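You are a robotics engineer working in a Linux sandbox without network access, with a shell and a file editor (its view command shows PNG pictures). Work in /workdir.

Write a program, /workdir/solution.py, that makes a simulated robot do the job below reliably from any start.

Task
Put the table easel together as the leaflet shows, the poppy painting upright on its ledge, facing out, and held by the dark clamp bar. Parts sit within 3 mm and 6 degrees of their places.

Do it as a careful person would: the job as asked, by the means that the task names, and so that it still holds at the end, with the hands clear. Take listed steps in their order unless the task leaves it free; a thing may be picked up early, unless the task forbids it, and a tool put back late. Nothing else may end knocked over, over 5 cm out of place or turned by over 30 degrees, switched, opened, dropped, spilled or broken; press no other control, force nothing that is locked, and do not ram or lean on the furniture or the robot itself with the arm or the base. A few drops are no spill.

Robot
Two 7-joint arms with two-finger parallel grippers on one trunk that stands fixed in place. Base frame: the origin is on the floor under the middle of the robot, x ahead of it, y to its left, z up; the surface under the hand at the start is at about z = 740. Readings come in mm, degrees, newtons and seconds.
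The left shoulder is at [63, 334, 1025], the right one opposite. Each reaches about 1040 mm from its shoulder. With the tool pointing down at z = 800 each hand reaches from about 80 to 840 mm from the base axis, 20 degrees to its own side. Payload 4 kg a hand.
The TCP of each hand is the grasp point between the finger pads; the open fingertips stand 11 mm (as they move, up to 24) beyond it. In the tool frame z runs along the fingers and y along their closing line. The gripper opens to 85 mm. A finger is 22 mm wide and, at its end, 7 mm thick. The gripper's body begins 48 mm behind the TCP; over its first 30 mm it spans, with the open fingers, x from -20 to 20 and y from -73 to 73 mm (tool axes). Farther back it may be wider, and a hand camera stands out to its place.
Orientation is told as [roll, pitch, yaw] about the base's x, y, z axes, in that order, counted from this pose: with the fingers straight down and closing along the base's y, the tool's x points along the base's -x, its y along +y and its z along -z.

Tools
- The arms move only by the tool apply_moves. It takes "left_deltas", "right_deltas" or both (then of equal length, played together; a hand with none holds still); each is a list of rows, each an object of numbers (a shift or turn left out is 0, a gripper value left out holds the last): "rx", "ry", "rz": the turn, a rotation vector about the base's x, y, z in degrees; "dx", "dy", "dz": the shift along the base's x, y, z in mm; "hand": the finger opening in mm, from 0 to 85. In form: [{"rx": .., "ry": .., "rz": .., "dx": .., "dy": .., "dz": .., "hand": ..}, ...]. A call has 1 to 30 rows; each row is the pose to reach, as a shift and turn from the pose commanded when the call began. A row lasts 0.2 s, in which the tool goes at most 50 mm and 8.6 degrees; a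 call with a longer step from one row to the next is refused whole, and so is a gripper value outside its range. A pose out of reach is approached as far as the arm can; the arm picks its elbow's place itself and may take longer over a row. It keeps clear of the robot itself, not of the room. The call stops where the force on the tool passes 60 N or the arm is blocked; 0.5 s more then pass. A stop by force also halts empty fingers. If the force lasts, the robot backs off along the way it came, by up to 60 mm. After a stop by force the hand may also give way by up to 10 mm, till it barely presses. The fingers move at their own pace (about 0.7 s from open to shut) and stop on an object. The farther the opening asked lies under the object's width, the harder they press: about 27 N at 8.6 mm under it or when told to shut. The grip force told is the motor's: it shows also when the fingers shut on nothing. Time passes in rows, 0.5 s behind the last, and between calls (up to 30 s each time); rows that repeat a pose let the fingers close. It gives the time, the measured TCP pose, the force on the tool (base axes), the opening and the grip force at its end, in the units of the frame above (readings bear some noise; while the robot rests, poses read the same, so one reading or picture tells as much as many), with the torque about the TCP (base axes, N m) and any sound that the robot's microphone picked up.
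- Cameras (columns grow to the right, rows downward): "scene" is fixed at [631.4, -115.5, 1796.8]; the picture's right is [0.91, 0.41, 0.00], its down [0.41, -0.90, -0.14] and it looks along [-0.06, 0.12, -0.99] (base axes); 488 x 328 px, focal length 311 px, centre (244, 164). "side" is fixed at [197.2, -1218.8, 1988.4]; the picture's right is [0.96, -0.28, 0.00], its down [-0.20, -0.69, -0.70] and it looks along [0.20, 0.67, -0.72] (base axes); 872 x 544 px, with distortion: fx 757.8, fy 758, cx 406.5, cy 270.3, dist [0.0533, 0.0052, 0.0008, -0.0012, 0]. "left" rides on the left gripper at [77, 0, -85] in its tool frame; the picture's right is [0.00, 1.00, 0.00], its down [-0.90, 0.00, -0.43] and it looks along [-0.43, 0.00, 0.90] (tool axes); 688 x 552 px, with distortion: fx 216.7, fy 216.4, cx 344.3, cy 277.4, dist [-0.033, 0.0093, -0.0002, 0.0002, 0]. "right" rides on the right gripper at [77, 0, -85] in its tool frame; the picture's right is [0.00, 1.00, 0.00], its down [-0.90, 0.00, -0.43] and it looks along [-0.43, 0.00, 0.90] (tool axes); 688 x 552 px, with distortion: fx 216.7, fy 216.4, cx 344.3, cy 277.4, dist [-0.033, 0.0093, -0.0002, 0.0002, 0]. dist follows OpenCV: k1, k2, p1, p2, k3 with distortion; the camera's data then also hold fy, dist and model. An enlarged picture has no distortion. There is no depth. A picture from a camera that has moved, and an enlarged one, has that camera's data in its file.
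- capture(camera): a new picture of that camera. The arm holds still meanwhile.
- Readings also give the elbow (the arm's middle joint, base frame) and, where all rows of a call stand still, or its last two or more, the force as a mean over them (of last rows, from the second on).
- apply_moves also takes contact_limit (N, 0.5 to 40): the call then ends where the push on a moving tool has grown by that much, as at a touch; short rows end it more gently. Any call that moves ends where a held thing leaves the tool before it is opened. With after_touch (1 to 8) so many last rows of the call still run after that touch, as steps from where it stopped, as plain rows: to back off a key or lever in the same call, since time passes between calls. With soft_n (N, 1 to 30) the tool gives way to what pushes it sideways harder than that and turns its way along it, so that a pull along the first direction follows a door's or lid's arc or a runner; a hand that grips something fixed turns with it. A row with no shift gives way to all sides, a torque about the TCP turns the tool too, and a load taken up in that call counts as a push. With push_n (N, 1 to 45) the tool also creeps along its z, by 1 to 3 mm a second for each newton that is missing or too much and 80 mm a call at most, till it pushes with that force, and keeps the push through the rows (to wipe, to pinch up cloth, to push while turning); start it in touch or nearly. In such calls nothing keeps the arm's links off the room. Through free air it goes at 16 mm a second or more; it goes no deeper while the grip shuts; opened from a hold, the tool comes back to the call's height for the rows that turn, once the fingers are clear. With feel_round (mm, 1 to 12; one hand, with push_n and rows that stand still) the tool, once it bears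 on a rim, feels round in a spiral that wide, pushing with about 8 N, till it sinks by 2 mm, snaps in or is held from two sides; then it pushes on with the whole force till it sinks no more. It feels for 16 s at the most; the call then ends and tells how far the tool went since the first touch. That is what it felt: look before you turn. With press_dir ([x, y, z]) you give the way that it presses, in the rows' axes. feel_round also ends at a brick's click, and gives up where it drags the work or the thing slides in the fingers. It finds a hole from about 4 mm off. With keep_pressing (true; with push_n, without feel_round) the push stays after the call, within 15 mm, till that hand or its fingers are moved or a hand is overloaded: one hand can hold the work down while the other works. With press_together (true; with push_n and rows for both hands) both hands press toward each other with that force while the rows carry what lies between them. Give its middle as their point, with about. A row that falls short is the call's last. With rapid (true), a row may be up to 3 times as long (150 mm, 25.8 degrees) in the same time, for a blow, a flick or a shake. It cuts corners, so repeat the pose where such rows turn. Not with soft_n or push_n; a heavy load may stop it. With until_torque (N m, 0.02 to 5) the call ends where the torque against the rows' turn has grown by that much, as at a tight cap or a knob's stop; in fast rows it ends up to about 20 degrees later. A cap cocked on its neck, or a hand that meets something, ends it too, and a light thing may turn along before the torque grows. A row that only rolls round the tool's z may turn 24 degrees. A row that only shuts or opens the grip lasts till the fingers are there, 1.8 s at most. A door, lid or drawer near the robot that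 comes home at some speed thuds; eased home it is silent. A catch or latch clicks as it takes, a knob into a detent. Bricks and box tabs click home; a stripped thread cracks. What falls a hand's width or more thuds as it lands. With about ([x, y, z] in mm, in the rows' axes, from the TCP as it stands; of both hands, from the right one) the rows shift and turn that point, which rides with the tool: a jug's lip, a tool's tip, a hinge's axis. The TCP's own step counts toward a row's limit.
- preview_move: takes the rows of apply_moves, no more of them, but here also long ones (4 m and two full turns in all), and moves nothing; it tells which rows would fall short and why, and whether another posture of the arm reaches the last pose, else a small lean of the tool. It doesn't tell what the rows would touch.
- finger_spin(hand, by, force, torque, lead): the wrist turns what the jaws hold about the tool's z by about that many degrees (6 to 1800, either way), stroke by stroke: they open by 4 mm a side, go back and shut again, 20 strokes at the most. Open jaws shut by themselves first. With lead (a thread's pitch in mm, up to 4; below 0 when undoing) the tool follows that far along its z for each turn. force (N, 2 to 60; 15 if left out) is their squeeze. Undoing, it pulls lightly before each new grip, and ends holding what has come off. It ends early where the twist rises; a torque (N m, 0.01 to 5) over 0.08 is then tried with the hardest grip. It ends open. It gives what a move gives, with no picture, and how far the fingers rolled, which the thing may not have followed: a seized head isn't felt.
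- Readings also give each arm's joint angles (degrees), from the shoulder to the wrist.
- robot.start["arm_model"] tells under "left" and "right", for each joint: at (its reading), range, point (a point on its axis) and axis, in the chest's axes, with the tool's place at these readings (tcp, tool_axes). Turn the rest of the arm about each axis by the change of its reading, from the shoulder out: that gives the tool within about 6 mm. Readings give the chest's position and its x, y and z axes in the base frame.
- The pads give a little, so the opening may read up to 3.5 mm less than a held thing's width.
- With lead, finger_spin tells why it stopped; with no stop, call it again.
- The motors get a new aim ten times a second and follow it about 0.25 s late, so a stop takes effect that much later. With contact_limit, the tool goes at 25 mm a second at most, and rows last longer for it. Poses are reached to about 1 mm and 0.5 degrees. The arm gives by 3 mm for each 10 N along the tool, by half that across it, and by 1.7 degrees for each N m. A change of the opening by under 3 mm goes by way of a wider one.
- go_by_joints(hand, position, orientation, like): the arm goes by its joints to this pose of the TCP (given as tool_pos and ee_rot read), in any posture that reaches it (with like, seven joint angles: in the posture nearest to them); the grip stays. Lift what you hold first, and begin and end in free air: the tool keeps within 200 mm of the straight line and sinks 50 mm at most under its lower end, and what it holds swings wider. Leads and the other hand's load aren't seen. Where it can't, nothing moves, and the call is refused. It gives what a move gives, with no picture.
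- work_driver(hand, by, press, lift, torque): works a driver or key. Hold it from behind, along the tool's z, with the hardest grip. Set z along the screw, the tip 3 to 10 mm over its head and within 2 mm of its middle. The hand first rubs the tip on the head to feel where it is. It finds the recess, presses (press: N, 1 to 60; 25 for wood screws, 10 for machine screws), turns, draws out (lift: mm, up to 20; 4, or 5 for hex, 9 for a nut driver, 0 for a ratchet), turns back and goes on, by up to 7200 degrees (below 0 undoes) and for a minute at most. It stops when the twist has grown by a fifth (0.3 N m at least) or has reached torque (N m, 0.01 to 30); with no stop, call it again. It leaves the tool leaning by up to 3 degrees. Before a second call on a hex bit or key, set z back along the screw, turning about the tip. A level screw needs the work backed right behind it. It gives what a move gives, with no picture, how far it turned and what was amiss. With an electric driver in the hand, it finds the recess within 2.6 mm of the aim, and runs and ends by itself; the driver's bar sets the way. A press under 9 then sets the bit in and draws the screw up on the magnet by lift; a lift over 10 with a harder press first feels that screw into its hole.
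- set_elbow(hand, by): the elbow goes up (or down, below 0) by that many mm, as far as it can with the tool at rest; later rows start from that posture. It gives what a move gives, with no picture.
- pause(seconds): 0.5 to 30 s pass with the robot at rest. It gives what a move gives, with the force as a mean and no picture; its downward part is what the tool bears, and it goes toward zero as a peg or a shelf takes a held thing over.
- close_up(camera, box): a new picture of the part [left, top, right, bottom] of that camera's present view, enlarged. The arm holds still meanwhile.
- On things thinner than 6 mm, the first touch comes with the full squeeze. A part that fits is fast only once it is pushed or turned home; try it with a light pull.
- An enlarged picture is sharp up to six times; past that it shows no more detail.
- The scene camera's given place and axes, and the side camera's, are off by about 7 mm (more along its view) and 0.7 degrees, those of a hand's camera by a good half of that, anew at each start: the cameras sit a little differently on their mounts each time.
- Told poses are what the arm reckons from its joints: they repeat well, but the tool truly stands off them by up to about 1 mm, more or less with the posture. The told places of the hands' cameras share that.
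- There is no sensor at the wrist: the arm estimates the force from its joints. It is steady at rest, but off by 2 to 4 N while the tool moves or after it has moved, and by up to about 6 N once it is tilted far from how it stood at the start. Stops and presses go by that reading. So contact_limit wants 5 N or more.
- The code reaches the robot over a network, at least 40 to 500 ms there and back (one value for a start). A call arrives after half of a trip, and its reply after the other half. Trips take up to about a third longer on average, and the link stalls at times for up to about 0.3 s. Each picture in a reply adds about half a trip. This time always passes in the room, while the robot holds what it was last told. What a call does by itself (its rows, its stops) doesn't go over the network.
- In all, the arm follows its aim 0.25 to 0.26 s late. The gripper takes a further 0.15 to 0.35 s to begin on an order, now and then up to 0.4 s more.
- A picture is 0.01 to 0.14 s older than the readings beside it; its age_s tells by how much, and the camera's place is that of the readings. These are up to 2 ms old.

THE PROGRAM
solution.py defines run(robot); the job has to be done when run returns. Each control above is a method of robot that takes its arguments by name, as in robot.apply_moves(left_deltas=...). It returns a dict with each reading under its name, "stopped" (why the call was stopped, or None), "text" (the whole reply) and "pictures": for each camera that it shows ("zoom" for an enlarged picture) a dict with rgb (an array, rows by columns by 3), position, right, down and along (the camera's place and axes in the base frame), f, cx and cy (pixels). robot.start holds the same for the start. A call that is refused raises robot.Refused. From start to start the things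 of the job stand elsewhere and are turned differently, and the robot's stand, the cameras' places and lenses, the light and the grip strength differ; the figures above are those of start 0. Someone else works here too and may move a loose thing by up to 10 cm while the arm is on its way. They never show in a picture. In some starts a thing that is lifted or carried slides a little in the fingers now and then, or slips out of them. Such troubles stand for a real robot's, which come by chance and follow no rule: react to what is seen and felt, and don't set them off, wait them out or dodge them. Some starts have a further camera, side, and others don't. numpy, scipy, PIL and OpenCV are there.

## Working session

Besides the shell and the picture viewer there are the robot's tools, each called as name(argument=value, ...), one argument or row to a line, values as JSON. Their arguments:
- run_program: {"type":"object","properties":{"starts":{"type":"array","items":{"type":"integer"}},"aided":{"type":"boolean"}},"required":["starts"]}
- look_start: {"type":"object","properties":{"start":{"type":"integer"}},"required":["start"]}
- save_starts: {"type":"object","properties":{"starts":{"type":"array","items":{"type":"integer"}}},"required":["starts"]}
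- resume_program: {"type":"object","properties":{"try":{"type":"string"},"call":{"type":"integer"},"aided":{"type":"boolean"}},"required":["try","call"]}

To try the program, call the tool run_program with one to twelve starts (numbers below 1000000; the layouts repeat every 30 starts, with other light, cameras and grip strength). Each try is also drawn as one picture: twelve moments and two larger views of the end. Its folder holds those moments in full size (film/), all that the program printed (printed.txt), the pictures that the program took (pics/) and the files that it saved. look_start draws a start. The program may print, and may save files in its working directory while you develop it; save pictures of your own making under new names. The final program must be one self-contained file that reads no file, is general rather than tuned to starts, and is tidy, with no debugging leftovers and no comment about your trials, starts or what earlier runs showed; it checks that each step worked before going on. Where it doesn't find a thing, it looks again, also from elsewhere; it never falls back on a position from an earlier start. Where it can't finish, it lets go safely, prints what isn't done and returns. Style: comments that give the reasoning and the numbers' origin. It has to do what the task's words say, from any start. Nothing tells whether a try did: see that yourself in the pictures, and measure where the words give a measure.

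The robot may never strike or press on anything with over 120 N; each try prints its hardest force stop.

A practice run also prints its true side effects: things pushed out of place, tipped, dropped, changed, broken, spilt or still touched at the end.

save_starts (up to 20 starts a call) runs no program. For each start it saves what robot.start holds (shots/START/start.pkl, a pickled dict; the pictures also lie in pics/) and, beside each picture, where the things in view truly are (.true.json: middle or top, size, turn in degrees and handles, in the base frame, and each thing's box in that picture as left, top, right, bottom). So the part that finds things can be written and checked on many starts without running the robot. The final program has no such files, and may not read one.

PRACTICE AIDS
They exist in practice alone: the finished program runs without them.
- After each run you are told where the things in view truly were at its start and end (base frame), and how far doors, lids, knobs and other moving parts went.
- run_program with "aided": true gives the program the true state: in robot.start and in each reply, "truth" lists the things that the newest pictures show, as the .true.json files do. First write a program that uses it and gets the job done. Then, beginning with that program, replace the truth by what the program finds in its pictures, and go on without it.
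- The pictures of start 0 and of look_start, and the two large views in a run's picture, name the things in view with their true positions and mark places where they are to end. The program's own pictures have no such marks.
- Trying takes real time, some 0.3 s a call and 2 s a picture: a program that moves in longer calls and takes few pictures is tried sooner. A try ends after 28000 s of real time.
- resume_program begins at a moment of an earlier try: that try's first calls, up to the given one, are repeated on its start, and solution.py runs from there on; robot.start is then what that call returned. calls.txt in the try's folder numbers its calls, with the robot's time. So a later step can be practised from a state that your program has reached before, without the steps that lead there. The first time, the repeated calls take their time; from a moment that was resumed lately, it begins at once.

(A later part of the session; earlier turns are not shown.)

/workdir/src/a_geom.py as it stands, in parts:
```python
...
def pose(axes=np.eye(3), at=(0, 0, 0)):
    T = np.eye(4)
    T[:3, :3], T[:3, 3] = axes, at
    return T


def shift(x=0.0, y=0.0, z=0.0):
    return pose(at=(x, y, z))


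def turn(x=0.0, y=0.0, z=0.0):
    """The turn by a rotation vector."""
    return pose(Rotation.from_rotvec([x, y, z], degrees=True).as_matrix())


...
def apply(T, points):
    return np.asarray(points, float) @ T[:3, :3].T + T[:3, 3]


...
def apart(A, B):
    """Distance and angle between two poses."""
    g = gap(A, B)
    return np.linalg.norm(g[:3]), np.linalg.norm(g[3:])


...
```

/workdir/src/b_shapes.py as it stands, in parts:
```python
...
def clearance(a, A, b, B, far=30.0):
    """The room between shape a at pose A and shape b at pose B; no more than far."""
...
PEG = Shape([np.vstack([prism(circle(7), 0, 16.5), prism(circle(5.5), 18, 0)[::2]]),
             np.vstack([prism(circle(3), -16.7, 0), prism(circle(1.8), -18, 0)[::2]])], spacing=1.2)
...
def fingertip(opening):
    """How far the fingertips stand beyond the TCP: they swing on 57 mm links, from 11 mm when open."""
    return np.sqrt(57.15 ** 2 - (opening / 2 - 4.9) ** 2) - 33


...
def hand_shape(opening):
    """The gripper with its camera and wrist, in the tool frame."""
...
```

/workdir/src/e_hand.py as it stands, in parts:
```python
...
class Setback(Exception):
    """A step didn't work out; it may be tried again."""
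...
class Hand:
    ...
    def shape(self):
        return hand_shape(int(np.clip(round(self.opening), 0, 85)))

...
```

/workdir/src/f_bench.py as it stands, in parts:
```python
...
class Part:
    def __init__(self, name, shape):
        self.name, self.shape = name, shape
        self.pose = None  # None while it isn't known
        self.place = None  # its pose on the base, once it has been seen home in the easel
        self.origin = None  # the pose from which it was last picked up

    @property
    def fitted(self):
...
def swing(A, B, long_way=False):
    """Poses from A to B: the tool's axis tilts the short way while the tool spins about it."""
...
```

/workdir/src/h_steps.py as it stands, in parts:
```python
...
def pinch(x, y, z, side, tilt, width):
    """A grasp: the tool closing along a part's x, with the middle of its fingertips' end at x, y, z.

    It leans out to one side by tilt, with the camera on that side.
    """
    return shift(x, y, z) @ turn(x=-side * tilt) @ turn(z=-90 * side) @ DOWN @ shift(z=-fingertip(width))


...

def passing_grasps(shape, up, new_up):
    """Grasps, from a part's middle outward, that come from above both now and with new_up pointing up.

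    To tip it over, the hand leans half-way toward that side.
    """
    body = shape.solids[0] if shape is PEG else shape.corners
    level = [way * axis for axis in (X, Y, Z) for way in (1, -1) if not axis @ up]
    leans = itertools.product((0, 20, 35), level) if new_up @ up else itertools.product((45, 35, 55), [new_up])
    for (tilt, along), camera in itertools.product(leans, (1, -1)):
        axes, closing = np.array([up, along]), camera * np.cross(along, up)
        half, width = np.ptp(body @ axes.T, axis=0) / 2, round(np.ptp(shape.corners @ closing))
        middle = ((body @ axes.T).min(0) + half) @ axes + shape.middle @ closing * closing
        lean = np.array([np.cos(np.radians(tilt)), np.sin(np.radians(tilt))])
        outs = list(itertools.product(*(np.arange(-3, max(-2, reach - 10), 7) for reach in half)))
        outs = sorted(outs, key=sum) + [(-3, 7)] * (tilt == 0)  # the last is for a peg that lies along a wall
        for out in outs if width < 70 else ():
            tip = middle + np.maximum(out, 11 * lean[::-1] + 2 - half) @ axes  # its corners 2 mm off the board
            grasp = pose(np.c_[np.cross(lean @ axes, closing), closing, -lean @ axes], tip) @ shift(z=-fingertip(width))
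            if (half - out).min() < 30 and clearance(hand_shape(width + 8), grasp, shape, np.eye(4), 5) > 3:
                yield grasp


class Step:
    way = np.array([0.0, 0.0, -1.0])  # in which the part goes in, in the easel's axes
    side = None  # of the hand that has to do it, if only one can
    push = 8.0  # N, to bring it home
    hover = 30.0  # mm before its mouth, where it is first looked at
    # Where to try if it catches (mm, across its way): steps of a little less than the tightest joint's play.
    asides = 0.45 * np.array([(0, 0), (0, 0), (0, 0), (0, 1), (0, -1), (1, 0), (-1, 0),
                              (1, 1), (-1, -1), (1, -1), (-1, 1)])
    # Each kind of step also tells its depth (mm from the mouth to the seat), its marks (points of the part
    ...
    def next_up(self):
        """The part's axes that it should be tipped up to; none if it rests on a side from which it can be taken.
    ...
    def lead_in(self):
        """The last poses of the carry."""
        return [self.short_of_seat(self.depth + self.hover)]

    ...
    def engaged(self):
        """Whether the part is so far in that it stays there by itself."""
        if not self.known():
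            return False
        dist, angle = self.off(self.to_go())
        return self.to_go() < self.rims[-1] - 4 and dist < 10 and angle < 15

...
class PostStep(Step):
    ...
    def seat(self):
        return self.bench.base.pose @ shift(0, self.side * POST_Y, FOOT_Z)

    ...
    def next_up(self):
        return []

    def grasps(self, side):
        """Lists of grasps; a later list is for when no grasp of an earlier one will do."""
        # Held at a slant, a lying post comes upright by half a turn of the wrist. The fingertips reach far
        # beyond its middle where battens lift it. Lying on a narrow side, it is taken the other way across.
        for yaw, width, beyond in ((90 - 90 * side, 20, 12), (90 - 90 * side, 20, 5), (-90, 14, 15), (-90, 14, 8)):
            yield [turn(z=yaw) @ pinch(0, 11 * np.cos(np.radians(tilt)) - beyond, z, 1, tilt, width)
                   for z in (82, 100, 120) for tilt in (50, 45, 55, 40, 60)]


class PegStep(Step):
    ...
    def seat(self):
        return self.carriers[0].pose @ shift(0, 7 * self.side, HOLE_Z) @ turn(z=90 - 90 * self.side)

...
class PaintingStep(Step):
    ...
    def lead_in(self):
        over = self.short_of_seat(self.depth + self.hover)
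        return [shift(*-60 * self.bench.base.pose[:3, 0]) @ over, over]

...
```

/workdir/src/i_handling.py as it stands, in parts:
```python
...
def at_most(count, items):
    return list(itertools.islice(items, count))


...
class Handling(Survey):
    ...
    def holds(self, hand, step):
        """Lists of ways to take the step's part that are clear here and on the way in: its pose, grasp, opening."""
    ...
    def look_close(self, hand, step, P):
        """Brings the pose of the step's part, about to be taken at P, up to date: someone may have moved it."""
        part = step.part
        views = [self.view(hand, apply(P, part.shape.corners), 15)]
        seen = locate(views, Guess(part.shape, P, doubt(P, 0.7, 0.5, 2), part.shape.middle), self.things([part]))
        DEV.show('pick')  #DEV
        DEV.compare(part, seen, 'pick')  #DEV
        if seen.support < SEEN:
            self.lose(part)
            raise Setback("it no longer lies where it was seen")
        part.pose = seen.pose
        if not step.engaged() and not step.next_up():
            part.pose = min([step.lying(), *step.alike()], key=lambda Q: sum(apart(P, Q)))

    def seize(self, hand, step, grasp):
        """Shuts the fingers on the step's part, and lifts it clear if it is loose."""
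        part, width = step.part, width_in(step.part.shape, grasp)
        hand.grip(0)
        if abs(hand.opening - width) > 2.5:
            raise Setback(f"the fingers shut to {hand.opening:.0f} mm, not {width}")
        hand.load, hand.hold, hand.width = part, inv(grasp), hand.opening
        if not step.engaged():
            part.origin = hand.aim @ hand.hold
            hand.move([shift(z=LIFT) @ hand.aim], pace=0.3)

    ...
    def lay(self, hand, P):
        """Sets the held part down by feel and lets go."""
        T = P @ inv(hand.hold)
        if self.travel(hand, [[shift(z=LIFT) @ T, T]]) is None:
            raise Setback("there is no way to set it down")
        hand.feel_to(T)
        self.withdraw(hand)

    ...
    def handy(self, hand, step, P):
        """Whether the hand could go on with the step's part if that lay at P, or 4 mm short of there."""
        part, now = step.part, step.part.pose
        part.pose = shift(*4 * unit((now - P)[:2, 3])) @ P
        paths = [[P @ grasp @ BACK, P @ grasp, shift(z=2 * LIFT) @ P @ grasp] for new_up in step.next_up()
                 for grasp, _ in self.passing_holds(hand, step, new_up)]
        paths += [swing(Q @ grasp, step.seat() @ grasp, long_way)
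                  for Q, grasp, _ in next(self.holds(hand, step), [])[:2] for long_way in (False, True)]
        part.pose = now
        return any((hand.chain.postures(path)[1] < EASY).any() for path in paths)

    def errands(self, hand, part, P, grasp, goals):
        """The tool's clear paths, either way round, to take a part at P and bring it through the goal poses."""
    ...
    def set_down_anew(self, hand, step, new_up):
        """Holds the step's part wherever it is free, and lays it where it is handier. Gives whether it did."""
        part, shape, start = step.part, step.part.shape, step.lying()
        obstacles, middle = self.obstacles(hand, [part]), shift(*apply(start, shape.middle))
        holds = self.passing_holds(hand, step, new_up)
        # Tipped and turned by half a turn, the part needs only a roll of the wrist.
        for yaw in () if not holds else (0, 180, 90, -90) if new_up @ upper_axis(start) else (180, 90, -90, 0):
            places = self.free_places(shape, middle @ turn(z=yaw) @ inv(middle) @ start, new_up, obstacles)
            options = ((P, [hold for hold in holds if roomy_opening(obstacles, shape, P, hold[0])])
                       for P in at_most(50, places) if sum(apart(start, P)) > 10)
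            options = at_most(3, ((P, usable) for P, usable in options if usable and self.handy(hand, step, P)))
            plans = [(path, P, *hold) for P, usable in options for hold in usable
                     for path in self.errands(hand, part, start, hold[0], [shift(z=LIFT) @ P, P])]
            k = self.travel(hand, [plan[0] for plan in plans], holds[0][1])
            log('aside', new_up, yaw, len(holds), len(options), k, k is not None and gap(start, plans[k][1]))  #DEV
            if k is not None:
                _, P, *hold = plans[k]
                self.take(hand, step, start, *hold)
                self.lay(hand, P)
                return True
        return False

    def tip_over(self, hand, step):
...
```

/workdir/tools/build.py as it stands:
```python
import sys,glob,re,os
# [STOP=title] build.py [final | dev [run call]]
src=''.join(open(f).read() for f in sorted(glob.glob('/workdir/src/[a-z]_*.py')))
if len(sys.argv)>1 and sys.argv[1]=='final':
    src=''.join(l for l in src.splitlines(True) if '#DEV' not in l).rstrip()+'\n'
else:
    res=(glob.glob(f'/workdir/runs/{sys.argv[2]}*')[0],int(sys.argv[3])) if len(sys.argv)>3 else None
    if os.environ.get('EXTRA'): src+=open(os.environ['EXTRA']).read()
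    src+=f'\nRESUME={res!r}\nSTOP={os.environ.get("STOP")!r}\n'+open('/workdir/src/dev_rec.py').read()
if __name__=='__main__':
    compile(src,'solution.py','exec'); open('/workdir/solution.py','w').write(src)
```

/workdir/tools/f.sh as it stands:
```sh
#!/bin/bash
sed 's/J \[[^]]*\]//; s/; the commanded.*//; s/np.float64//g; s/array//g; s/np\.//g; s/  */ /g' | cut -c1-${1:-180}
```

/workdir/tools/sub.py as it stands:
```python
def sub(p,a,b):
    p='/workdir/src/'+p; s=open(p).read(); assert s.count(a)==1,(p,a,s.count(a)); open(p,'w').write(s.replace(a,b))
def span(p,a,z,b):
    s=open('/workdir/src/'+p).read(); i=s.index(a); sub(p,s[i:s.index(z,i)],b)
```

```bash
cd /workdir && cat > /tmp/e5.py <<'E'
exec(open('/workdir/tools/sub.py').read())
span('h_steps.py','def passing_grasps','class Step:','''def passing_grasps(shape, up, new_up):
    """Grasps, from a part's middle outward, that come from above both now and with new_up pointing up.

    To tip it over, the hand leans half-way toward that side. A peg that has rolled up to a wall
    may be taken askew, as it turns with the closing fingers, and with their very edge.
    """
    body, yaws = (shape.solids[0], (0, 22, -22, 45)) if shape is PEG else (shape.corners, (0,))
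    leans = [(tilt, apply(turn(*(yaw + quarter) * up), np.roll(up, 1)))
             for yaw in yaws for tilt in (0, 20, 35) for quarter in (0, 90, 180, 270)]
    for tilt, along in leans if new_up @ up else [(tilt, new_up) for tilt in (45, 35, 55)]:
        axes, across = np.array([up, along]), np.cross(along, up)
        half, width = np.ptp(body @ axes.T, axis=0) / 2, round(np.ptp(shape.corners @ across))
        middle = ((body @ axes.T).min(0) + half) @ axes + ((shape.corners @ across).min() + width / 2) * across
        lean = np.array([np.cos(np.radians(tilt)), np.sin(np.radians(tilt))])
        outs = sorted(itertools.product(*(np.arange(-3, max(-2, reach - 10), 7) for reach in half)), key=sum)
        for out, closing in itertools.product(outs + [(-3, 7)] * (tilt == 0), (across, -across)):
            tip = middle + np.maximum(out, 11 * lean[::-1] + 2 - half) @ axes  # its corners 2 mm off the board
            grasp = pose(np.c_[np.cross(lean @ axes, closing), closing, -lean @ axes], tip)
            if width < 70 and (half - out).min() < 30:
                grasp = grasp @ shift(z=-fingertip(width))
                if clearance(hand_shape(width + 8), grasp, shape, np.eye(4), 5) > 3:
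                    yield grasp


''')
sub('i_handling.py','''        if abs(hand.opening - width) > 2.5:
            raise Setback(f"the fingers shut to {hand.opening:.0f} mm, not {width}")
''','''        least = 14 if part.shape is PEG else width  # taken askew, a peg turns square to the fingers
        if not least - 2.5 < hand.opening < width + 2.5:
            raise Setback(f"the fingers shut to {hand.opening:.0f} mm, not {width}")
''')
E
python3 /tmp/e5.py; export OMP_NUM_THREADS=1; (timeout 550 python3 tools/drops.py 3 0 20 > /tmp/d1.txt 2>&1 & timeout 550 python3 tools/drops.py 2 100 20 > /tmp/d2.txt 2>&1; wait); cat /tmp/d1.txt /tmp/d2.txt | grep -v "ok cpu=[0-9] "; python3 tools/drops.py 3 13 1 -v | grep -v "^   [lr]" | tools/f.sh; python3 tools/drops.py 1 13 1 -v | grep -v "^   [lr]" | tools/f.sh
```

```text
6 layout 13 stance 1 at [ 32. -71.  18.] yaw 3 FAIL there is no way to take it cpu=8 aaaa
13 layout 26 stance 1 at [-32. -58.  18.] yaw 186 FAIL cpu=14 gAAAA
16 layout 16 stance 1 at [ 39. -68.  18.] yaw 67 FAIL there is no way to take it cpu=9 aaaa
19 layout 17 stance 0 at [  11. -123.    7.] yaw 259 FAIL there is no way to take it cpu=0 
102 layout 13 stance 0 at [42.  6.  7.] yaw 39 FAIL there is no way to take it cpu=9 aaaa
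108 layout 0 stance 0 at [50. 28.  7.] yaw 27 FAIL there is no way to take it cpu=12 aaaa
109 layout 16 stance 1 at [-42.  36.  18.] yaw 345 ok cpu=10 agAgg
posture change right 3.6459138488977914 [ -56.49 51.17 -109.85 85.2 50.55 108.42 137.55]
aside [-1. -0. -0.] 180 3 3 1 [ -63.37 57.68 -11. -127.28 0. 127.28]
grasp right peg 1 0 None
grasp right peg 1 0 None
aside [0. 0. 1.] 0 3 3 2 [12. 0. 0. 0. 0. 0.]
grasp right peg 1 0 None
grasp right peg 1 0 None
aside [0. 0. 1.] 0 3 3 2 [12. 0. 0. 0. 0. 0.]
grasp right peg 1 0 None
grasp right peg 1 0 None
aside [0. 0. 1.] 0 3 3 2 [-12. 0. 0. 0. 0. 0.]
13 layout 26 stance 1 at [-32. -58. 18.] yaw 186 FAIL cpu=11 g
grasp right post 2 4 None
aside [-0. -1. -0.] 0 3 3 2 [-8.49 -8.49 0. 0. 0. 0. ]
grasp right post 1 2 None
aside [-0. -1. -0.] 0 3 3 2 [8.49 8.49 0. 0. 0. 0. ]
grasp right post 2 4 None
aside [-0. -1. -0.] 0 3 3 2 [-8.49 -8.49 0. 0. 0. 0. ]
grasp right post 1 2 None
aside [-0. -1. -0.] 0 3 3 2 [8.49 8.49 0. 0. 0. 0. ]
13 layout 26 stance 0 at [ 9. -86. 45.] yaw 341 FAIL cpu=13 
```

```bash
cd /workdir && cat > /tmp/e6.py <<'E'
exec(open('/workdir/tools/sub.py').read())
sub('i_handling.py','''        paths += [swing(Q @ grasp, step.seat() @ grasp, long_way)
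                  for Q, grasp, _ in next(self.holds(hand, step), [])[:2] for long_way in (False, True)]
''','''        paths += [path for Q, grasp, _ in next(self.holds(hand, step), [])[:2]
                  for path in self.errands(hand, part, Q, grasp, step.lead_in() + [step.seat()])]
''')
sub('i_handling.py','''                       for P in at_most(50, places) if sum(apart(start, P)) > 10)
''','''                       for P in at_most(60, places) if sum(apart(start, P)) > 10 + 30 * part.asides)
''')
sub('i_handling.py','''                self.lay(hand, P)
                return True
''','''                self.lay(hand, P)
                part.asides += 1
                return True
''')
sub('f_bench.py','''        self.origin = None  # the pose from which it was last picked up
''','''        self.origin = None  # the pose from which it was last picked up
        self.asides = 0  # how often it has been set down for another grasp: each time it goes farther
''')
E
python3 /tmp/e6.py; export OMP_NUM_THREADS=1; (timeout 550 python3 tools/drops.py 3 13 1 > /tmp/d1.txt 2>&1;  timeout 500 python3 tools/drops.py 1 0 25 >> /tmp/d1.txt 2>&1) & (timeout 250 python3 tools/drops.py 7 0 15 > /tmp/d2.txt 2>&1; timeout 300 python3 tools/drops.py 6 0 15 >> /tmp/d2.txt 2>&1); wait; cat /tmp/d1.txt; echo; cat /tmp/d2.txt
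```

```text
13 layout 26 stance 1 at [-32. -58.  18.] yaw 186 ok cpu=12 gA
0 layout 25 stance 1 at [ -61. -199.   78.] yaw 329 ok cpu=3 g
1 layout 14 stance 0 at [   3. -102.   43.] yaw 152 ok cpu=2 g
2 layout 25 stance 0 at [ -84. -257.   51.] yaw 262 ok cpu=2 
3 layout 24 stance 0 at [ -70. -222.   26.] yaw 156 ok cpu=2 
4 layout 21 stance 0 at [ -10. -138.   33.] yaw 136 ok cpu=3 g
5 layout 20 stance 0 at [-26. -87.  45.] yaw 138 ok cpu=1 g
6 layout 13 stance 0 at [-133. -191.   15.] yaw 119 ok cpu=14 aA
7 layout 28 stance 0 at [ -18. -102.   44.] yaw 314 ok cpu=5 
8 layout 21 stance 0 at [-35. -71.  43.] yaw 141 ok cpu=5 g
9 layout 12 stance 1 at [-116. -182.   18.] yaw 330 FAIL there is no way to take it cpu=48 aaaa
10 layout 23 stance 0 at [-103. -207.   15.] yaw 49 ok cpu=3 
11 layout 4 stance 0 at [ -22. -170.   32.] yaw 334 ok cpu=8 A
12 layout 18 stance 0 at [ 13. -52.  45.] yaw 83 ok cpu=4 
13 layout 26 stance 0 at [  9. -86.  45.] yaw 341 ok cpu=25 A
14 layout 4 stance 0 at [-106. -257.   15.] yaw 197 ok cpu=3 
15 layout 27 stance 0 at [ -55. -119.   81.] yaw 53 ok cpu=1 
16 layout 16 stance 0 at [ -34. -145.   28.] yaw 8 ok cpu=3 
17 layout 22 stance 0 at [-102. -254.   22.] yaw 139 ok cpu=19 aaA
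18 layout 26 stance 0 at [ -13. -143.   76.] yaw 203 ok cpu=3 
19 layout 17 stance 0 at [  3. -90.  45.] yaw 259 ok cpu=23 aA
20 layout 26 stance 0 at [ -22. -157.   79.] yaw 26 ok cpu=1 
21 layout 9 stance 0 at [-86. -94.  13.] yaw 353 ok cpu=2 g
22 layout 23 stance 0 at [-117. -231.   15.] yaw 356 ok cpu=4 
23 layout 1 stance 0 at [ -39. -188.   21.] yaw 307 ok cpu=6 A
24 layout 11 stance 0 at [ -92. -180.   23.] yaw 205 ok cpu=3 g

0 layout 25 stance 1 at [   8. -208.   20.] yaw 11 ok cpu=29 AaaA
1 layout 14 stance 0 at [ -36. -149.   86.] yaw 18 ok cpu=2 
2 layout 25 stance 0 at [ -18. -263.   11.] yaw 34 ok cpu=2 
3 layout 24 stance 0 at [  70. -178.   29.] yaw -6 ok cpu=2 
4 layout 21 stance 0 at [ 28. -91. 103.] yaw 0 FAIL there is no way to take it cpu=88 aaaaaaaa
5 layout 20 stance 2 at [  41. -115.  104.] yaw 8 ok cpu=57 aaaagAg
6 layout 13 stance 0 at [ -93. -168.   14.] yaw 41 ok cpu=4 
7 layout 28 stance 0 at [-133.  -48.   10.] yaw 15 ok cpu=4 
0 layout 25 stance 1 at [ 87. 178.  30.] yaw 11 FAIL the fingers shut to 22 mm, not 29 cpu=8 A
1 layout 14 stance 0 at [ 19. 139.  90.] yaw 18 ok cpu=6 
2 layout 25 stance 0 at [ 58. 107.  40.] yaw 34 ok cpu=11 gggA
3 layout 24 stance 0 at [ 95. 198.  22.] yaw -6 ok cpu=3 
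4 layout 21 stance 0 at [ 98. 163.  20.] yaw 0 ok cpu=3 
5 layout 20 stance 2 at [ 47. 215.  29.] yaw 8 FAIL the fingers shut to 22 mm, not 29 cpu=6 A
6 layout 13 stance 0 at [ 34. 177.  27.] yaw 41 ok cpu=3 
7 layout 28 stance 0 at [ 90. 241.  16.] yaw 15 ok cpu=5 
8 layout 21 stance 0 at [ 88. 192.  22.] yaw 23 ok cpu=4 
9 layout 12 stance 2 at [ 35. 223.  29.] yaw -14 FAIL the fingers shut to 22 mm, not 29 cpu=9 A
10 layout 23 stance 0 at [ 69. 272.  16.] yaw 4 ok cpu=3 
11 layout 4 stance 0 at [ 96. 144.  26.] yaw -16 ok cpu=3 
12 layout 18 stance 0 at [-11. 144.  79.] yaw 53 ok cpu=2 
13 layout 26 stance 0 at [ 35. 156.  74.] yaw -7 ok cpu=2 
14 layout 4 stance 0 at [ 45. 127.  40.] yaw 37 ok cpu=1 
```

```bash
cd /workdir && cat > /tmp/e7.py <<'E'
exec(open('/workdir/tools/sub.py').read())
sub('i_handling.py','''        least = 14 if part.shape is PEG else width  # taken askew, a peg turns square to the fingers
        if not least - 2.5 < hand.opening < width + 2.5:
''','''        if not min(width, 14) - 2.5 < hand.opening < width + 2.5:  # no wooden part is thinner where it may be held
''')
sub('i_handling.py',"        if not step.engaged() and not step.next_up():\n","        if not step.engaged():\n")
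sub('h_steps.py','''        for yaw, width, beyond in ((90 - 90 * side, 20, 12), (90 - 90 * side, 20, 5), (-90, 14, 15), (-90, 14, 8)):
            yield [turn(z=yaw) @ pinch(0, 11 * np.cos(np.radians(tilt)) - beyond, z, 1, tilt, width)
                   for z in (82, 100, 120) for tilt in (50, 45, 55, 40, 60)]
''','''        for yaw, width, height in ((90 - 90 * side, 20, 14), (-90, 14, 20), (90, 14, 20)):
            for beyond in (height / 2 + 5, height / 2 - 2):
                yield [turn(z=yaw) @ pinch(0, 11 * np.cos(np.radians(tilt)) - beyond, z, 1, tilt, width)
                       for z in (82, 100, 120) for tilt in (50, 45, 55, 40, 60)]
''')
E
python3 /tmp/e7.py; export OMP_NUM_THREADS=1; (for s in 9 100 119; do python3 tools/drops.py 1 $s 1; done > /tmp/d1.txt 2>&1;  timeout 400 python3 tools/drops.py 4 0 15 >> /tmp/d1.txt 2>&1) & (timeout 550 python3 tools/drops.py 5 0 15 > /tmp/d2.txt 2>&1); wait; cat /tmp/d1.txt; echo; cat /tmp/d2.txt
```

```text
9 layout 12 stance 1 at [-116. -182.   18.] yaw 330 ok cpu=5 
100 layout 23 stance 1 at [ -23. -125.   39.] yaw 215 ok cpu=5 g
119 layout 12 stance 1 at [ -49. -118.   36.] yaw 9 ok cpu=5 g
0 layout 25 stance 1 at [-12. 189.  67.] yaw 11 ok cpu=13 AagA
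1 layout 14 stance 0 at [-15. 226.  22.] yaw 0 ok cpu=1 
2 layout 25 stance 0 at [-10. 214.  33.] yaw 29 ok cpu=1 
3 layout 24 stance 0 at [-18. 180.  52.] yaw -6 ok cpu=4 A
4 layout 21 stance 2 at [-17. 146.  51.] yaw 68 ok cpu=74 aaaaaaaaAaaagggaA
5 layout 20 stance 2 at [-45. 170.  53.] yaw 8 ok cpu=78 AagggagggaaaaaaaAagAg
6 layout 13 stance 0 at [-91. 164.  36.] yaw 41 ok cpu=17 A
7 layout 28 stance 0 at [  1. 241.  42.] yaw 15 ok cpu=2 
8 layout 21 stance 2 at [ -7. 227.  40.] yaw -1 ok cpu=73 AgggagggagggaaaaaaAA
9 layout 12 stance 2 at [-69. 198.  39.] yaw -14 ok cpu=55 AagggagggaaaaaaaAaA
10 layout 23 stance 0 at [-49. 209.  30.] yaw 4 ok cpu=2 
11 layout 4 stance 0 at [-33. 256.  22.] yaw 47 ok cpu=2 
12 layout 18 stance 0 at [-54.  81.  39.] yaw -1 ok cpu=1 
13 layout 26 stance 0 at [-43. 210.  33.] yaw -7 ok cpu=2 
14 layout 4 stance 0 at [-23. 307.  22.] yaw 3 ok cpu=2 

0 layout 25 stance 1 at [  22. -173.   72.] yaw 39 FAIL the fingers shut to 2 mm, not 10 cpu=7 
1 layout 14 stance 1 at [  -6. -173.   73.] yaw 1 FAIL there is no way to take it cpu=4 
2 layout 25 stance 0 at [  -8. -229.   24.] yaw 34 FAIL there is no way to take it cpu=5 
3 layout 24 stance 0 at [  21. -197.   51.] yaw -6 FAIL there is no way to take it cpu=3 
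4 layout 21 stance 1 at [  -1. -174.   77.] yaw -57 FAIL there is no way to take it cpu=7 
5 layout 20 stance 0 at [ -28. -196.   66.] yaw 35 FAIL the fingers shut to 0 mm, not 10 cpu=7 g
6 layout 13 stance 1 at [ -67. -161.   91.] yaw 41 FAIL the fingers shut to 0 mm, not 10 cpu=9 
7 layout 28 stance 1 at [-80. -47. 106.] yaw -30 FAIL the fingers shut to 4 mm, not 10 cpu=4 
8 layout 21 stance 0 at [-118.  -12.   86.] yaw -29 FAIL the fingers shut to 0 mm, not 10 cpu=3 
9 layout 12 stance 0 at [ 102. -218.   18.] yaw 42 FAIL there is no way to take it cpu=5 
10 layout 23 stance 1 at [  -6. -183.   67.] yaw 4 FAIL the fingers shut to 0 mm, not 10 cpu=6 
11 layout 4 stance 1 at [  30. -204.   25.] yaw -3 FAIL there is no way to take it cpu=6 
12 layout 18 stance 0 at [-77. -82. 106.] yaw 15 FAIL the fingers shut to 0 mm, not 10 cpu=8 
13 layout 26 stance 1 at [  48. -203.   26.] yaw -54 FAIL there is no way to take it cpu=15 
14 layout 4 stance 1 at [ -45. -226.   17.] yaw 37 FAIL the fingers shut to 0 mm, not 10 cpu=10 g
```

```bash
cd /workdir && export OMP_NUM_THREADS=1 && (python3 tools/fake.py 23 & python3 tools/fake.py 9; wait) && python3 tools/build.py dev && echo built
```

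```text
9 CRASH t=25 calls=6 strain=3.8 cpu=2 
23 CRASH t=25 calls=6 strain=3.7 cpu=2 
builtTraceback (most recent call last):
  File "/workdir/tools/fake.py", line 83, in <module>
    try: w.assemble(); res='ok'
         ~~~~~~~~~~^^
  File "/workdir/src/j_work.py", line 281, in assemble
    self.survey()
    ~~~~~~~~~~~^^
  File "/workdir/tools/fake.py", line 70, in survey
    def survey(s): _survey(s)
                   ~~~~~~~^^^
  File "/workdir/src/g_survey.py", line 183, in survey
    views = self.calibrate(self.hands[0], [])
  File "/workdir/src/g_survey.py", line 59, in calibrate
    view.jitter = gap(view.camera, rough.pose @ inv(seen.pose) @ view.camera)
                      ^^^^^^^^^^^
AttributeError: type object 'V' has no attribute 'camera'
Traceback (most recent call last):
  File "/workdir/tools/fake.py", line 83, in <module>
    try: w.assemble(); res='ok'
         ~~~~~~~~~~^^
  File "/workdir/src/j_work.py", line 281, in assemble
    self.survey()
    ~~~~~~~~~~~^^
  File "/workdir/tools/fake.py", line 70, in survey
    def survey(s): _survey(s)
                   ~~~~~~~^^^
  File "/workdir/src/g_survey.py", line 183, in survey
    views = self.calibrate(self.hands[0], [])
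  File "/workdir/src/g_survey.py", line 59, in calibrate
    view.jitter = gap(view.camera, rough.pose @ inv(seen.pose) @ view.camera)
                      ^^^^^^^^^^^
AttributeError: type object 'V' has no attribute 'camera'
```

run_program(
  starts=[18,26,32,34,35,38,39,41,42,43,53,54],
  aided=true,
)

```text
start 18: the program ran to its end; ended at 747 s after 412 calls; force stops 0; side effects: none; picture: runs/035_start18/film.png
truly, at the start (base frame, mm): easel post middle [370.0, 319.0, 763.0], turned 88.0 degrees; easel peg middle [365.0, 116.0, 755.0], turned -164.0 degrees; easel post middle [370.0, -189.0, 763.0], turned 92.0 degrees; easel peg middle [365.0, 14.0, 755.0], turned -164.0 degrees; easel ledge middle [442.0, 320.0, 770.0], turned -90.0 degrees; poppy painting middle [515.0, -175.0, 808.0], turned -90.0 degrees; dark clamp bar middle [563.0, 371.0, 763.0], turned 67.0 degrees; easel top rail middle [478.0, -157.0, 755.0], turned 93.0 degrees; easel base middle [475.0, 65.0, 767.0], turned -90.0 degrees; table easel drawing board middle [470.0, 65.0, 751.0], turned -90.0 degrees
truly, at the end (base frame, mm): easel post middle [474.0, 124.0, 881.0], turned 90.0 degrees; easel peg middle [475.0, 133.0, 813.0], turned 167.0 degrees; easel post middle [474.0, 4.0, 881.0], turned 90.0 degrees; easel peg middle [475.0, -4.0, 813.0], turned 175.0 degrees; easel ledge middle [459.0, 65.0, 834.0], turned -90.0 degrees; poppy painting middle [448.0, 65.0, 893.0], turned -90.0 degrees; dark clamp bar middle [467.0, 64.0, 960.0], turned -90.0 degrees; easel top rail middle [472.0, 64.0, 999.0], turned 91.0 degrees
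The right post: it slipped out of the fingers.
The right peg: it slipped out of the fingers.
The right peg: it had to be set down otherwise first.
The easel is together and has been checked.
cpu 191 real 1562

start 26: the program ran to its end; ended at 799 s after 435 calls; force stops 0; side effects: none; picture: runs/035_start26/film.png
truly, at the start (base frame, mm): easel post middle [470.0, 319.0, 763.0], turned 85.0 degrees; easel peg middle [465.0, 116.0, 755.0], turned -164.0 degrees; easel post middle [470.0, -189.0, 763.0], turned 94.0 degrees; easel peg middle [465.0, 14.0, 755.0], turned -164.0 degrees; easel ledge middle [550.0, 354.0, 770.0], turned 91.0 degrees; poppy painting middle [615.0, -175.0, 808.0], turned -90.0 degrees; dark clamp bar middle [638.0, 293.0, 763.0], turned 92.0 degrees; easel top rail middle [696.0, -224.0, 755.0], turned 48.0 degrees; easel base middle [575.0, 65.0, 767.0], turned -90.0 degrees; table easel drawing board middle [570.0, 65.0, 751.0], turned -90.0 degrees
truly, at the end (base frame, mm): easel post middle [575.0, 125.0, 881.0], turned 90.0 degrees; easel peg middle [576.0, 134.0, 813.0], turned 166.0 degrees; easel post middle [574.0, 5.0, 881.0], turned 90.0 degrees; easel peg middle [576.0, -3.0, 813.0], turned 13.0 degrees; easel ledge middle [560.0, 65.0, 834.0], turned -90.0 degrees; poppy painting middle [549.0, 66.0, 893.0], turned -90.0 degrees; dark clamp bar middle [568.0, 65.0, 960.0], turned -90.0 degrees; easel top rail middle [573.0, 65.0, 999.0], turned 89.0 degrees
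The left post: it slipped out of the fingers.
The ledge: it had to be set down otherwise first.
The ledge: it had to be set down otherwise first.
The top rail: it slipped out of the fingers.
The easel is together and has been checked.
cpu 192 real 1624

start 32: the program ran to its end; ended at 731 s after 403 calls; force stops 0; side effects: none; picture: runs/035_start32/film.png
truly, at the start (base frame, mm): easel post middle [320.0, 269.0, 763.0], turned 87.0 degrees; easel peg middle [315.0, 66.0, 755.0], turned -164.0 degrees; easel post middle [320.0, -239.0, 763.0], turned 92.0 degrees; easel peg middle [315.0, -36.0, 755.0], turned -164.0 degrees; easel ledge middle [392.0, 270.0, 770.0], turned -90.0 degrees; poppy painting middle [465.0, -225.0, 808.0], turned -90.0 degrees; dark clamp bar middle [536.0, 323.0, 763.0], turned 136.0 degrees; easel top rail middle [380.0, -235.0, 763.0], turned -90.0 degrees; easel base middle [425.0, 15.0, 767.0], turned -90.0 degrees; table easel drawing board middle [420.0, 15.0, 751.0], turned -90.0 degrees
truly, at the end (base frame, mm): easel post middle [423.0, 75.0, 881.0], turned 90.0 degrees; easel peg middle [425.0, 83.0, 813.0], turned 12.0 degrees; easel post middle [423.0, -45.0, 881.0], turned 90.0 degrees; easel peg middle [424.0, -54.0, 813.0], turned 14.0 degrees; easel ledge middle [408.0, 15.0, 834.0], turned -90.0 degrees; poppy painting middle [397.0, 15.0, 893.0], turned -90.0 degrees; dark clamp bar middle [416.0, 15.0, 960.0], turned -90.0 degrees; easel top rail middle [422.0, 15.0, 999.0], turned 90.0 degrees
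The right post: it slipped out of the fingers.
The top rail: it slipped out of the fingers.
The easel is together and has been checked.
cpu 158 real 1430

start 34: the program ran to its end; ended at 701 s after 373 calls; force stops 0; side effects: none; picture: runs/035_start34/film.png
truly, at the start (base frame, mm): easel post middle [470.0, 219.0, 763.0], turned 88.0 degrees; easel peg middle [465.0, 16.0, 755.0], turned -164.0 degrees; easel post middle [470.0, -289.0, 763.0], turned 92.0 degrees; easel peg middle [465.0, -86.0, 755.0], turned -164.0 degrees; easel ledge middle [542.0, 220.0, 770.0], turned -90.0 degrees; poppy painting middle [615.0, -275.0, 808.0], turned -90.0 degrees; dark clamp bar middle [711.0, 278.0, 760.0], turned -24.0 degrees; easel top rail middle [416.0, -258.0, 754.0], turned 97.0 degrees; easel base middle [575.0, -35.0, 767.0], turned -90.0 degrees; table easel drawing board middle [570.0, -35.0, 751.0], turned -90.0 degrees; table easel leaflet middle [874.0, -14.0, 873.0], turned -86.0 degrees
truly, at the end (base frame, mm): easel post middle [575.0, 25.0, 881.0], turned 90.0 degrees; easel peg middle [576.0, 34.0, 813.0], turned 167.0 degrees; easel post middle [575.0, -95.0, 881.0], turned 90.0 degrees; easel peg middle [577.0, -103.0, 813.0], turned 15.0 degrees; easel ledge middle [560.0, -35.0, 834.0], turned -90.0 degrees; poppy painting middle [550.0, -34.0, 893.0], turned -90.0 degrees; dark clamp bar middle [568.0, -35.0, 960.0], turned -90.0 degrees; easel top rail middle [574.0, -35.0, 999.0], turned 90.0 degrees
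The right post: it slipped out of the fingers.
The easel is together and has been checked.
cpu 153 real 1438

start 35: the program ran to its end; ended at 743 s after 359 calls; force stops 0; side effects: none; picture: runs/035_start35/film.png
truly, at the start (base frame, mm): easel post middle [420.0, 219.0, 763.0], turned 91.0 degrees; easel peg middle [415.0, 16.0, 755.0], turned -164.0 degrees; easel post middle [420.0, -289.0, 763.0], turned 89.0 degrees; easel peg middle [415.0, -86.0, 755.0], turned -164.0 degrees; easel ledge middle [492.0, 220.0, 770.0], turned -90.0 degrees; poppy painting middle [565.0, -275.0, 808.0], turned -90.0 degrees; dark clamp bar middle [614.0, 216.0, 763.0], turned -66.0 degrees; easel top rail middle [363.0, -316.0, 752.0], turned 91.0 degrees; easel base middle [525.0, -35.0, 767.0], turned -90.0 degrees; table easel drawing board middle [520.0, -35.0, 751.0], turned -90.0 degrees; table easel leaflet middle [810.0, -93.0, 873.0], turned -85.0 degrees
truly, at the end (base frame, mm): easel post middle [523.0, 25.0, 881.0], turned 90.0 degrees; easel peg middle [524.0, 34.0, 813.0], turned 167.0 degrees; easel post middle [523.0, -95.0, 881.0], turned 90.0 degrees; easel peg middle [524.0, -103.0, 813.0], turned 14.0 degrees; easel ledge middle [508.0, -35.0, 834.0], turned -90.0 degrees; poppy painting middle [498.0, -35.0, 893.0], turned -90.0 degrees; dark clamp bar middle [516.0, -35.0, 960.0], turned -90.0 degrees; easel top rail middle [522.0, -35.0, 999.0], turned 91.0 degrees
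The easel is together and has been checked.
cpu 161 real 1471

start 38: the program ran to its end; ended at 704 s after 362 calls; force stops 0; side effects: none; picture: runs/035_start38/film.png
truly, at the start (base frame, mm): easel post middle [470.0, 319.0, 763.0], turned 92.0 degrees; easel peg middle [465.0, 116.0, 755.0], turned -164.0 degrees; easel post middle [470.0, -189.0, 763.0], turned 88.0 degrees; easel peg middle [465.0, 14.0, 755.0], turned -164.0 degrees; easel ledge middle [526.0, 371.0, 769.0], turned -90.0 degrees; poppy painting middle [615.0, -175.0, 808.0], turned -90.0 degrees; dark clamp bar middle [664.0, 395.0, 763.0], turned 81.0 degrees; easel top rail middle [517.0, -266.0, 761.0], turned -97.0 degrees; easel base middle [575.0, 65.0, 767.0], turned -90.0 degrees; table easel drawing board middle [570.0, 65.0, 751.0], turned -90.0 degrees
truly, at the end (base frame, mm): easel post middle [574.0, 125.0, 881.0], turned 90.0 degrees; easel peg middle [576.0, 133.0, 813.0], turned 167.0 degrees; easel post middle [574.0, 4.0, 881.0], turned 90.0 degrees; easel peg middle [576.0, -4.0, 813.0], turned 14.0 degrees; easel ledge middle [559.0, 65.0, 834.0], turned -90.0 degrees; poppy painting middle [549.0, 65.0, 893.0], turned -90.0 degrees; dark clamp bar middle [567.0, 64.0, 960.0], turned -90.0 degrees; easel top rail middle [573.0, 64.0, 999.0], turned -90.0 degrees
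The clamp bar: it no longer lies where it was seen.
The easel is together and has been checked.
cpu 158 real 1415

start 39: the program ran to its end; ended at 1070 s after 474 calls; force stops 0; side effects: none; picture: runs/035_start39/film.png
truly, at the start (base frame, mm): easel post middle [420.0, 369.0, 763.0], turned 84.0 degrees; easel peg middle [415.0, 166.0, 755.0], turned -164.0 degrees; easel post middle [420.0, -139.0, 763.0], turned 95.0 degrees; easel peg middle [415.0, 64.0, 755.0], turned -164.0 degrees; easel ledge middle [492.0, 370.0, 770.0], turned -90.0 degrees; poppy painting middle [565.0, -125.0, 808.0], turned -90.0 degrees; dark clamp bar middle [657.0, 386.0, 759.0], turned 167.0 degrees; easel top rail middle [348.0, -92.0, 747.0], turned 92.0 degrees; easel base middle [525.0, 115.0, 767.0], turned -90.0 degrees; table easel drawing board middle [520.0, 115.0, 751.0], turned -90.0 degrees
truly, at the end (base frame, mm): easel post middle [523.0, 175.0, 881.0], turned 90.0 degrees; easel peg middle [525.0, 184.0, 813.0], turned 166.0 degrees; easel post middle [523.0, 54.0, 881.0], turned 90.0 degrees; easel peg middle [525.0, 46.0, 813.0], turned 14.0 degrees; easel ledge middle [508.0, 115.0, 833.0], turned -90.0 degrees; poppy painting middle [498.0, 114.0, 893.0], turned -90.0 degrees; dark clamp bar middle [516.0, 115.0, 960.0], turned -90.0 degrees; easel top rail middle [522.0, 114.0, 999.0], turned 90.0 degrees; easel base middle [525.0, 115.0, 767.0], turned -90.0 degrees
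The clamp bar: it slipped out of the fingers.
The clamp bar: it had to be set down otherwise first.
The clamp bar: it had to be set down otherwise first.
The clamp bar: it slipped out of the fingers.
The easel is together and has been checked.
cpu 254 real 1803

start 41: the program ran to its end; ended at 793 s after 367 calls; force stops 0; side effects: none; picture: runs/035_start41/film.png
truly, at the start (base frame, mm): easel post middle [320.0, 219.0, 763.0], turned 86.0 degrees; easel peg middle [315.0, 16.0, 755.0], turned -164.0 degrees; easel post middle [320.0, -289.0, 763.0], turned 94.0 degrees; easel peg middle [315.0, -86.0, 755.0], turned -164.0 degrees; easel ledge middle [392.0, 220.0, 770.0], turned -90.0 degrees; poppy painting middle [465.0, -275.0, 808.0], turned -90.0 degrees; dark clamp bar middle [556.0, 232.0, 759.0], turned 6.0 degrees; easel top rail middle [376.0, -348.0, 763.0], turned 98.0 degrees; easel base middle [425.0, -35.0, 767.0], turned -90.0 degrees; table easel drawing board middle [420.0, -35.0, 751.0], turned -90.0 degrees; table easel leaflet middle [693.0, -98.0, 873.0], turned -87.0 degrees
truly, at the end (base frame, mm): easel post middle [424.0, 26.0, 881.0], turned 90.0 degrees; easel peg middle [425.0, 35.0, 813.0], turned 165.0 degrees; easel post middle [423.0, -94.0, 881.0], turned 90.0 degrees; easel peg middle [425.0, -104.0, 813.0], turned 169.0 degrees; easel ledge middle [409.0, -35.0, 833.0], turned -90.0 degrees; poppy painting middle [398.0, -35.0, 893.0], turned -90.0 degrees; dark clamp bar middle [417.0, -34.0, 960.0], turned -90.0 degrees; easel top rail middle [422.0, -34.0, 999.0], turned -91.0 degrees
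The easel is together and has been checked.
cpu 154 real 1506

start 42: the program ran to its end; ended at 760 s after 373 calls; force stops 0; side effects: none; picture: runs/035_start42/film.png
truly, at the start (base frame, mm): easel post middle [470.0, 319.0, 763.0], turned 87.0 degrees; easel peg middle [465.0, 116.0, 755.0], turned -164.0 degrees; easel post middle [470.0, -189.0, 763.0], turned 92.0 degrees; easel peg middle [465.0, 14.0, 755.0], turned -164.0 degrees; easel ledge middle [542.0, 320.0, 770.0], turned -90.0 degrees; poppy painting middle [615.0, -175.0, 808.0], turned -90.0 degrees; dark clamp bar middle [685.0, 355.0, 763.0], turned 95.0 degrees; easel top rail middle [537.0, -273.0, 761.0], turned 86.0 degrees; easel base middle [575.0, 65.0, 767.0], turned -90.0 degrees; table easel drawing board middle [570.0, 65.0, 751.0], turned -90.0 degrees
truly, at the end (base frame, mm): easel post middle [575.0, 126.0, 881.0], turned 90.0 degrees; easel peg middle [576.0, 136.0, 813.0], turned 165.0 degrees; easel post middle [575.0, 6.0, 881.0], turned 90.0 degrees; easel peg middle [576.0, -3.0, 813.0], turned 13.0 degrees; easel ledge middle [560.0, 66.0, 833.0], turned -90.0 degrees; poppy painting middle [549.0, 66.0, 893.0], turned -90.0 degrees; dark clamp bar middle [567.0, 67.0, 960.0], turned -90.0 degrees; easel top rail middle [573.0, 67.0, 999.0], turned 90.0 degrees
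The easel is together and has been checked.
cpu 146 real 1461

start 43: the program ran to its end; ended at 800 s after 356 calls; force stops 0; side effects: none; picture: runs/035_start43/film.png
truly, at the start (base frame, mm): easel post middle [420.0, 219.0, 763.0], turned 86.0 degrees; easel peg middle [415.0, 16.0, 755.0], turned -164.0 degrees; easel post middle [420.0, -289.0, 763.0], turned 94.0 degrees; easel peg middle [415.0, -86.0, 755.0], turned -164.0 degrees; easel ledge middle [492.0, 220.0, 770.0], turned -90.0 degrees; poppy painting middle [565.0, -275.0, 808.0], turned -90.0 degrees; dark clamp bar middle [677.0, 240.0, 759.0], turned -2.0 degrees; easel top rail middle [480.0, -285.0, 763.0], turned -90.0 degrees; easel base middle [525.0, -35.0, 767.0], turned -90.0 degrees; table easel drawing board middle [520.0, -35.0, 751.0], turned -90.0 degrees; table easel leaflet middle [832.0, -106.0, 873.0], turned -84.0 degrees
truly, at the end (base frame, mm): easel post middle [524.0, 26.0, 881.0], turned 90.0 degrees; easel peg middle [525.0, 35.0, 813.0], turned 165.0 degrees; easel post middle [523.0, -94.0, 881.0], turned 90.0 degrees; easel peg middle [525.0, -103.0, 813.0], turned 12.0 degrees; easel ledge middle [509.0, -34.0, 833.0], turned -90.0 degrees; poppy painting middle [498.0, -34.0, 893.0], turned -90.0 degrees; dark clamp bar middle [516.0, -34.0, 960.0], turned -90.0 degrees; easel top rail middle [522.0, -33.0, 999.0], turned -91.0 degrees
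The easel is together and has been checked.
cpu 164 real 1514

start 53: the program ran to its end; ended at 733 s after 352 calls; force stops 0; side effects: none; picture: runs/035_start53/film.png
truly, at the start (base frame, mm): easel post middle [420.0, 369.0, 763.0], turned 86.0 degrees; easel peg middle [415.0, 166.0, 755.0], turned -164.0 degrees; easel post middle [420.0, -139.0, 763.0], turned 94.0 degrees; easel peg middle [415.0, 64.0, 755.0], turned -164.0 degrees; easel ledge middle [492.0, 370.0, 770.0], turned -90.0 degrees; poppy painting middle [565.0, -125.0, 808.0], turned -90.0 degrees; dark clamp bar middle [639.0, 450.0, 763.0], turned 133.0 degrees; easel top rail middle [352.0, -151.0, 747.0], turned 87.0 degrees; easel base middle [525.0, 115.0, 767.0], turned -90.0 degrees; table easel drawing board middle [520.0, 115.0, 751.0], turned -90.0 degrees
truly, at the end (base frame, mm): easel post middle [525.0, 175.0, 881.0], turned 89.0 degrees; easel peg middle [526.0, 184.0, 813.0], turned 165.0 degrees; easel post middle [524.0, 55.0, 881.0], turned 90.0 degrees; easel peg middle [525.0, 46.0, 813.0], turned 13.0 degrees; easel ledge middle [510.0, 115.0, 834.0], turned -90.0 degrees; poppy painting middle [499.0, 115.0, 893.0], turned -90.0 degrees; dark clamp bar middle [517.0, 116.0, 960.0], turned -91.0 degrees; easel top rail middle [523.0, 115.0, 999.0], turned -91.0 degrees; easel base middle [526.0, 115.0, 767.0], turned -90.0 degrees
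The easel is together and has been checked.
cpu 147 real 1448

start 54: the program ran to its end; ended at 716 s after 375 calls; force stops 0; side effects: none; picture: runs/035_start54/film.png
truly, at the start (base frame, mm): easel post middle [470.0, 169.0, 763.0], turned 83.0 degrees; easel peg middle [465.0, -34.0, 755.0], turned -164.0 degrees; easel post middle [470.0, -339.0, 763.0], turned 96.0 degrees; easel peg middle [465.0, -136.0, 755.0], turned -164.0 degrees; easel ledge middle [542.0, 170.0, 770.0], turned -90.0 degrees; poppy painting middle [615.0, -325.0, 808.0], turned -90.0 degrees; dark clamp bar middle [688.0, 193.0, 759.0], turned 176.0 degrees; easel top rail middle [653.0, -300.0, 755.0], turned 95.0 degrees; easel base middle [575.0, -85.0, 767.0], turned -90.0 degrees; table easel drawing board middle [570.0, -85.0, 751.0], turned -90.0 degrees
truly, at the end (base frame, mm): easel post middle [575.0, -24.0, 881.0], turned 90.0 degrees; easel peg middle [576.0, -15.0, 813.0], turned 165.0 degrees; easel post middle [575.0, -144.0, 881.0], turned 90.0 degrees; easel peg middle [576.0, -153.0, 813.0], turned 12.0 degrees; easel ledge middle [560.0, -84.0, 834.0], turned -90.0 degrees; poppy painting middle [549.0, -84.0, 893.0], turned -90.0 degrees; dark clamp bar middle [568.0, -83.0, 960.0], turned -90.0 degrees; easel top rail middle [573.0, -83.0, 999.0], turned -90.0 degrees
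The easel is together and has been checked.
cpu 233 real 1545
```

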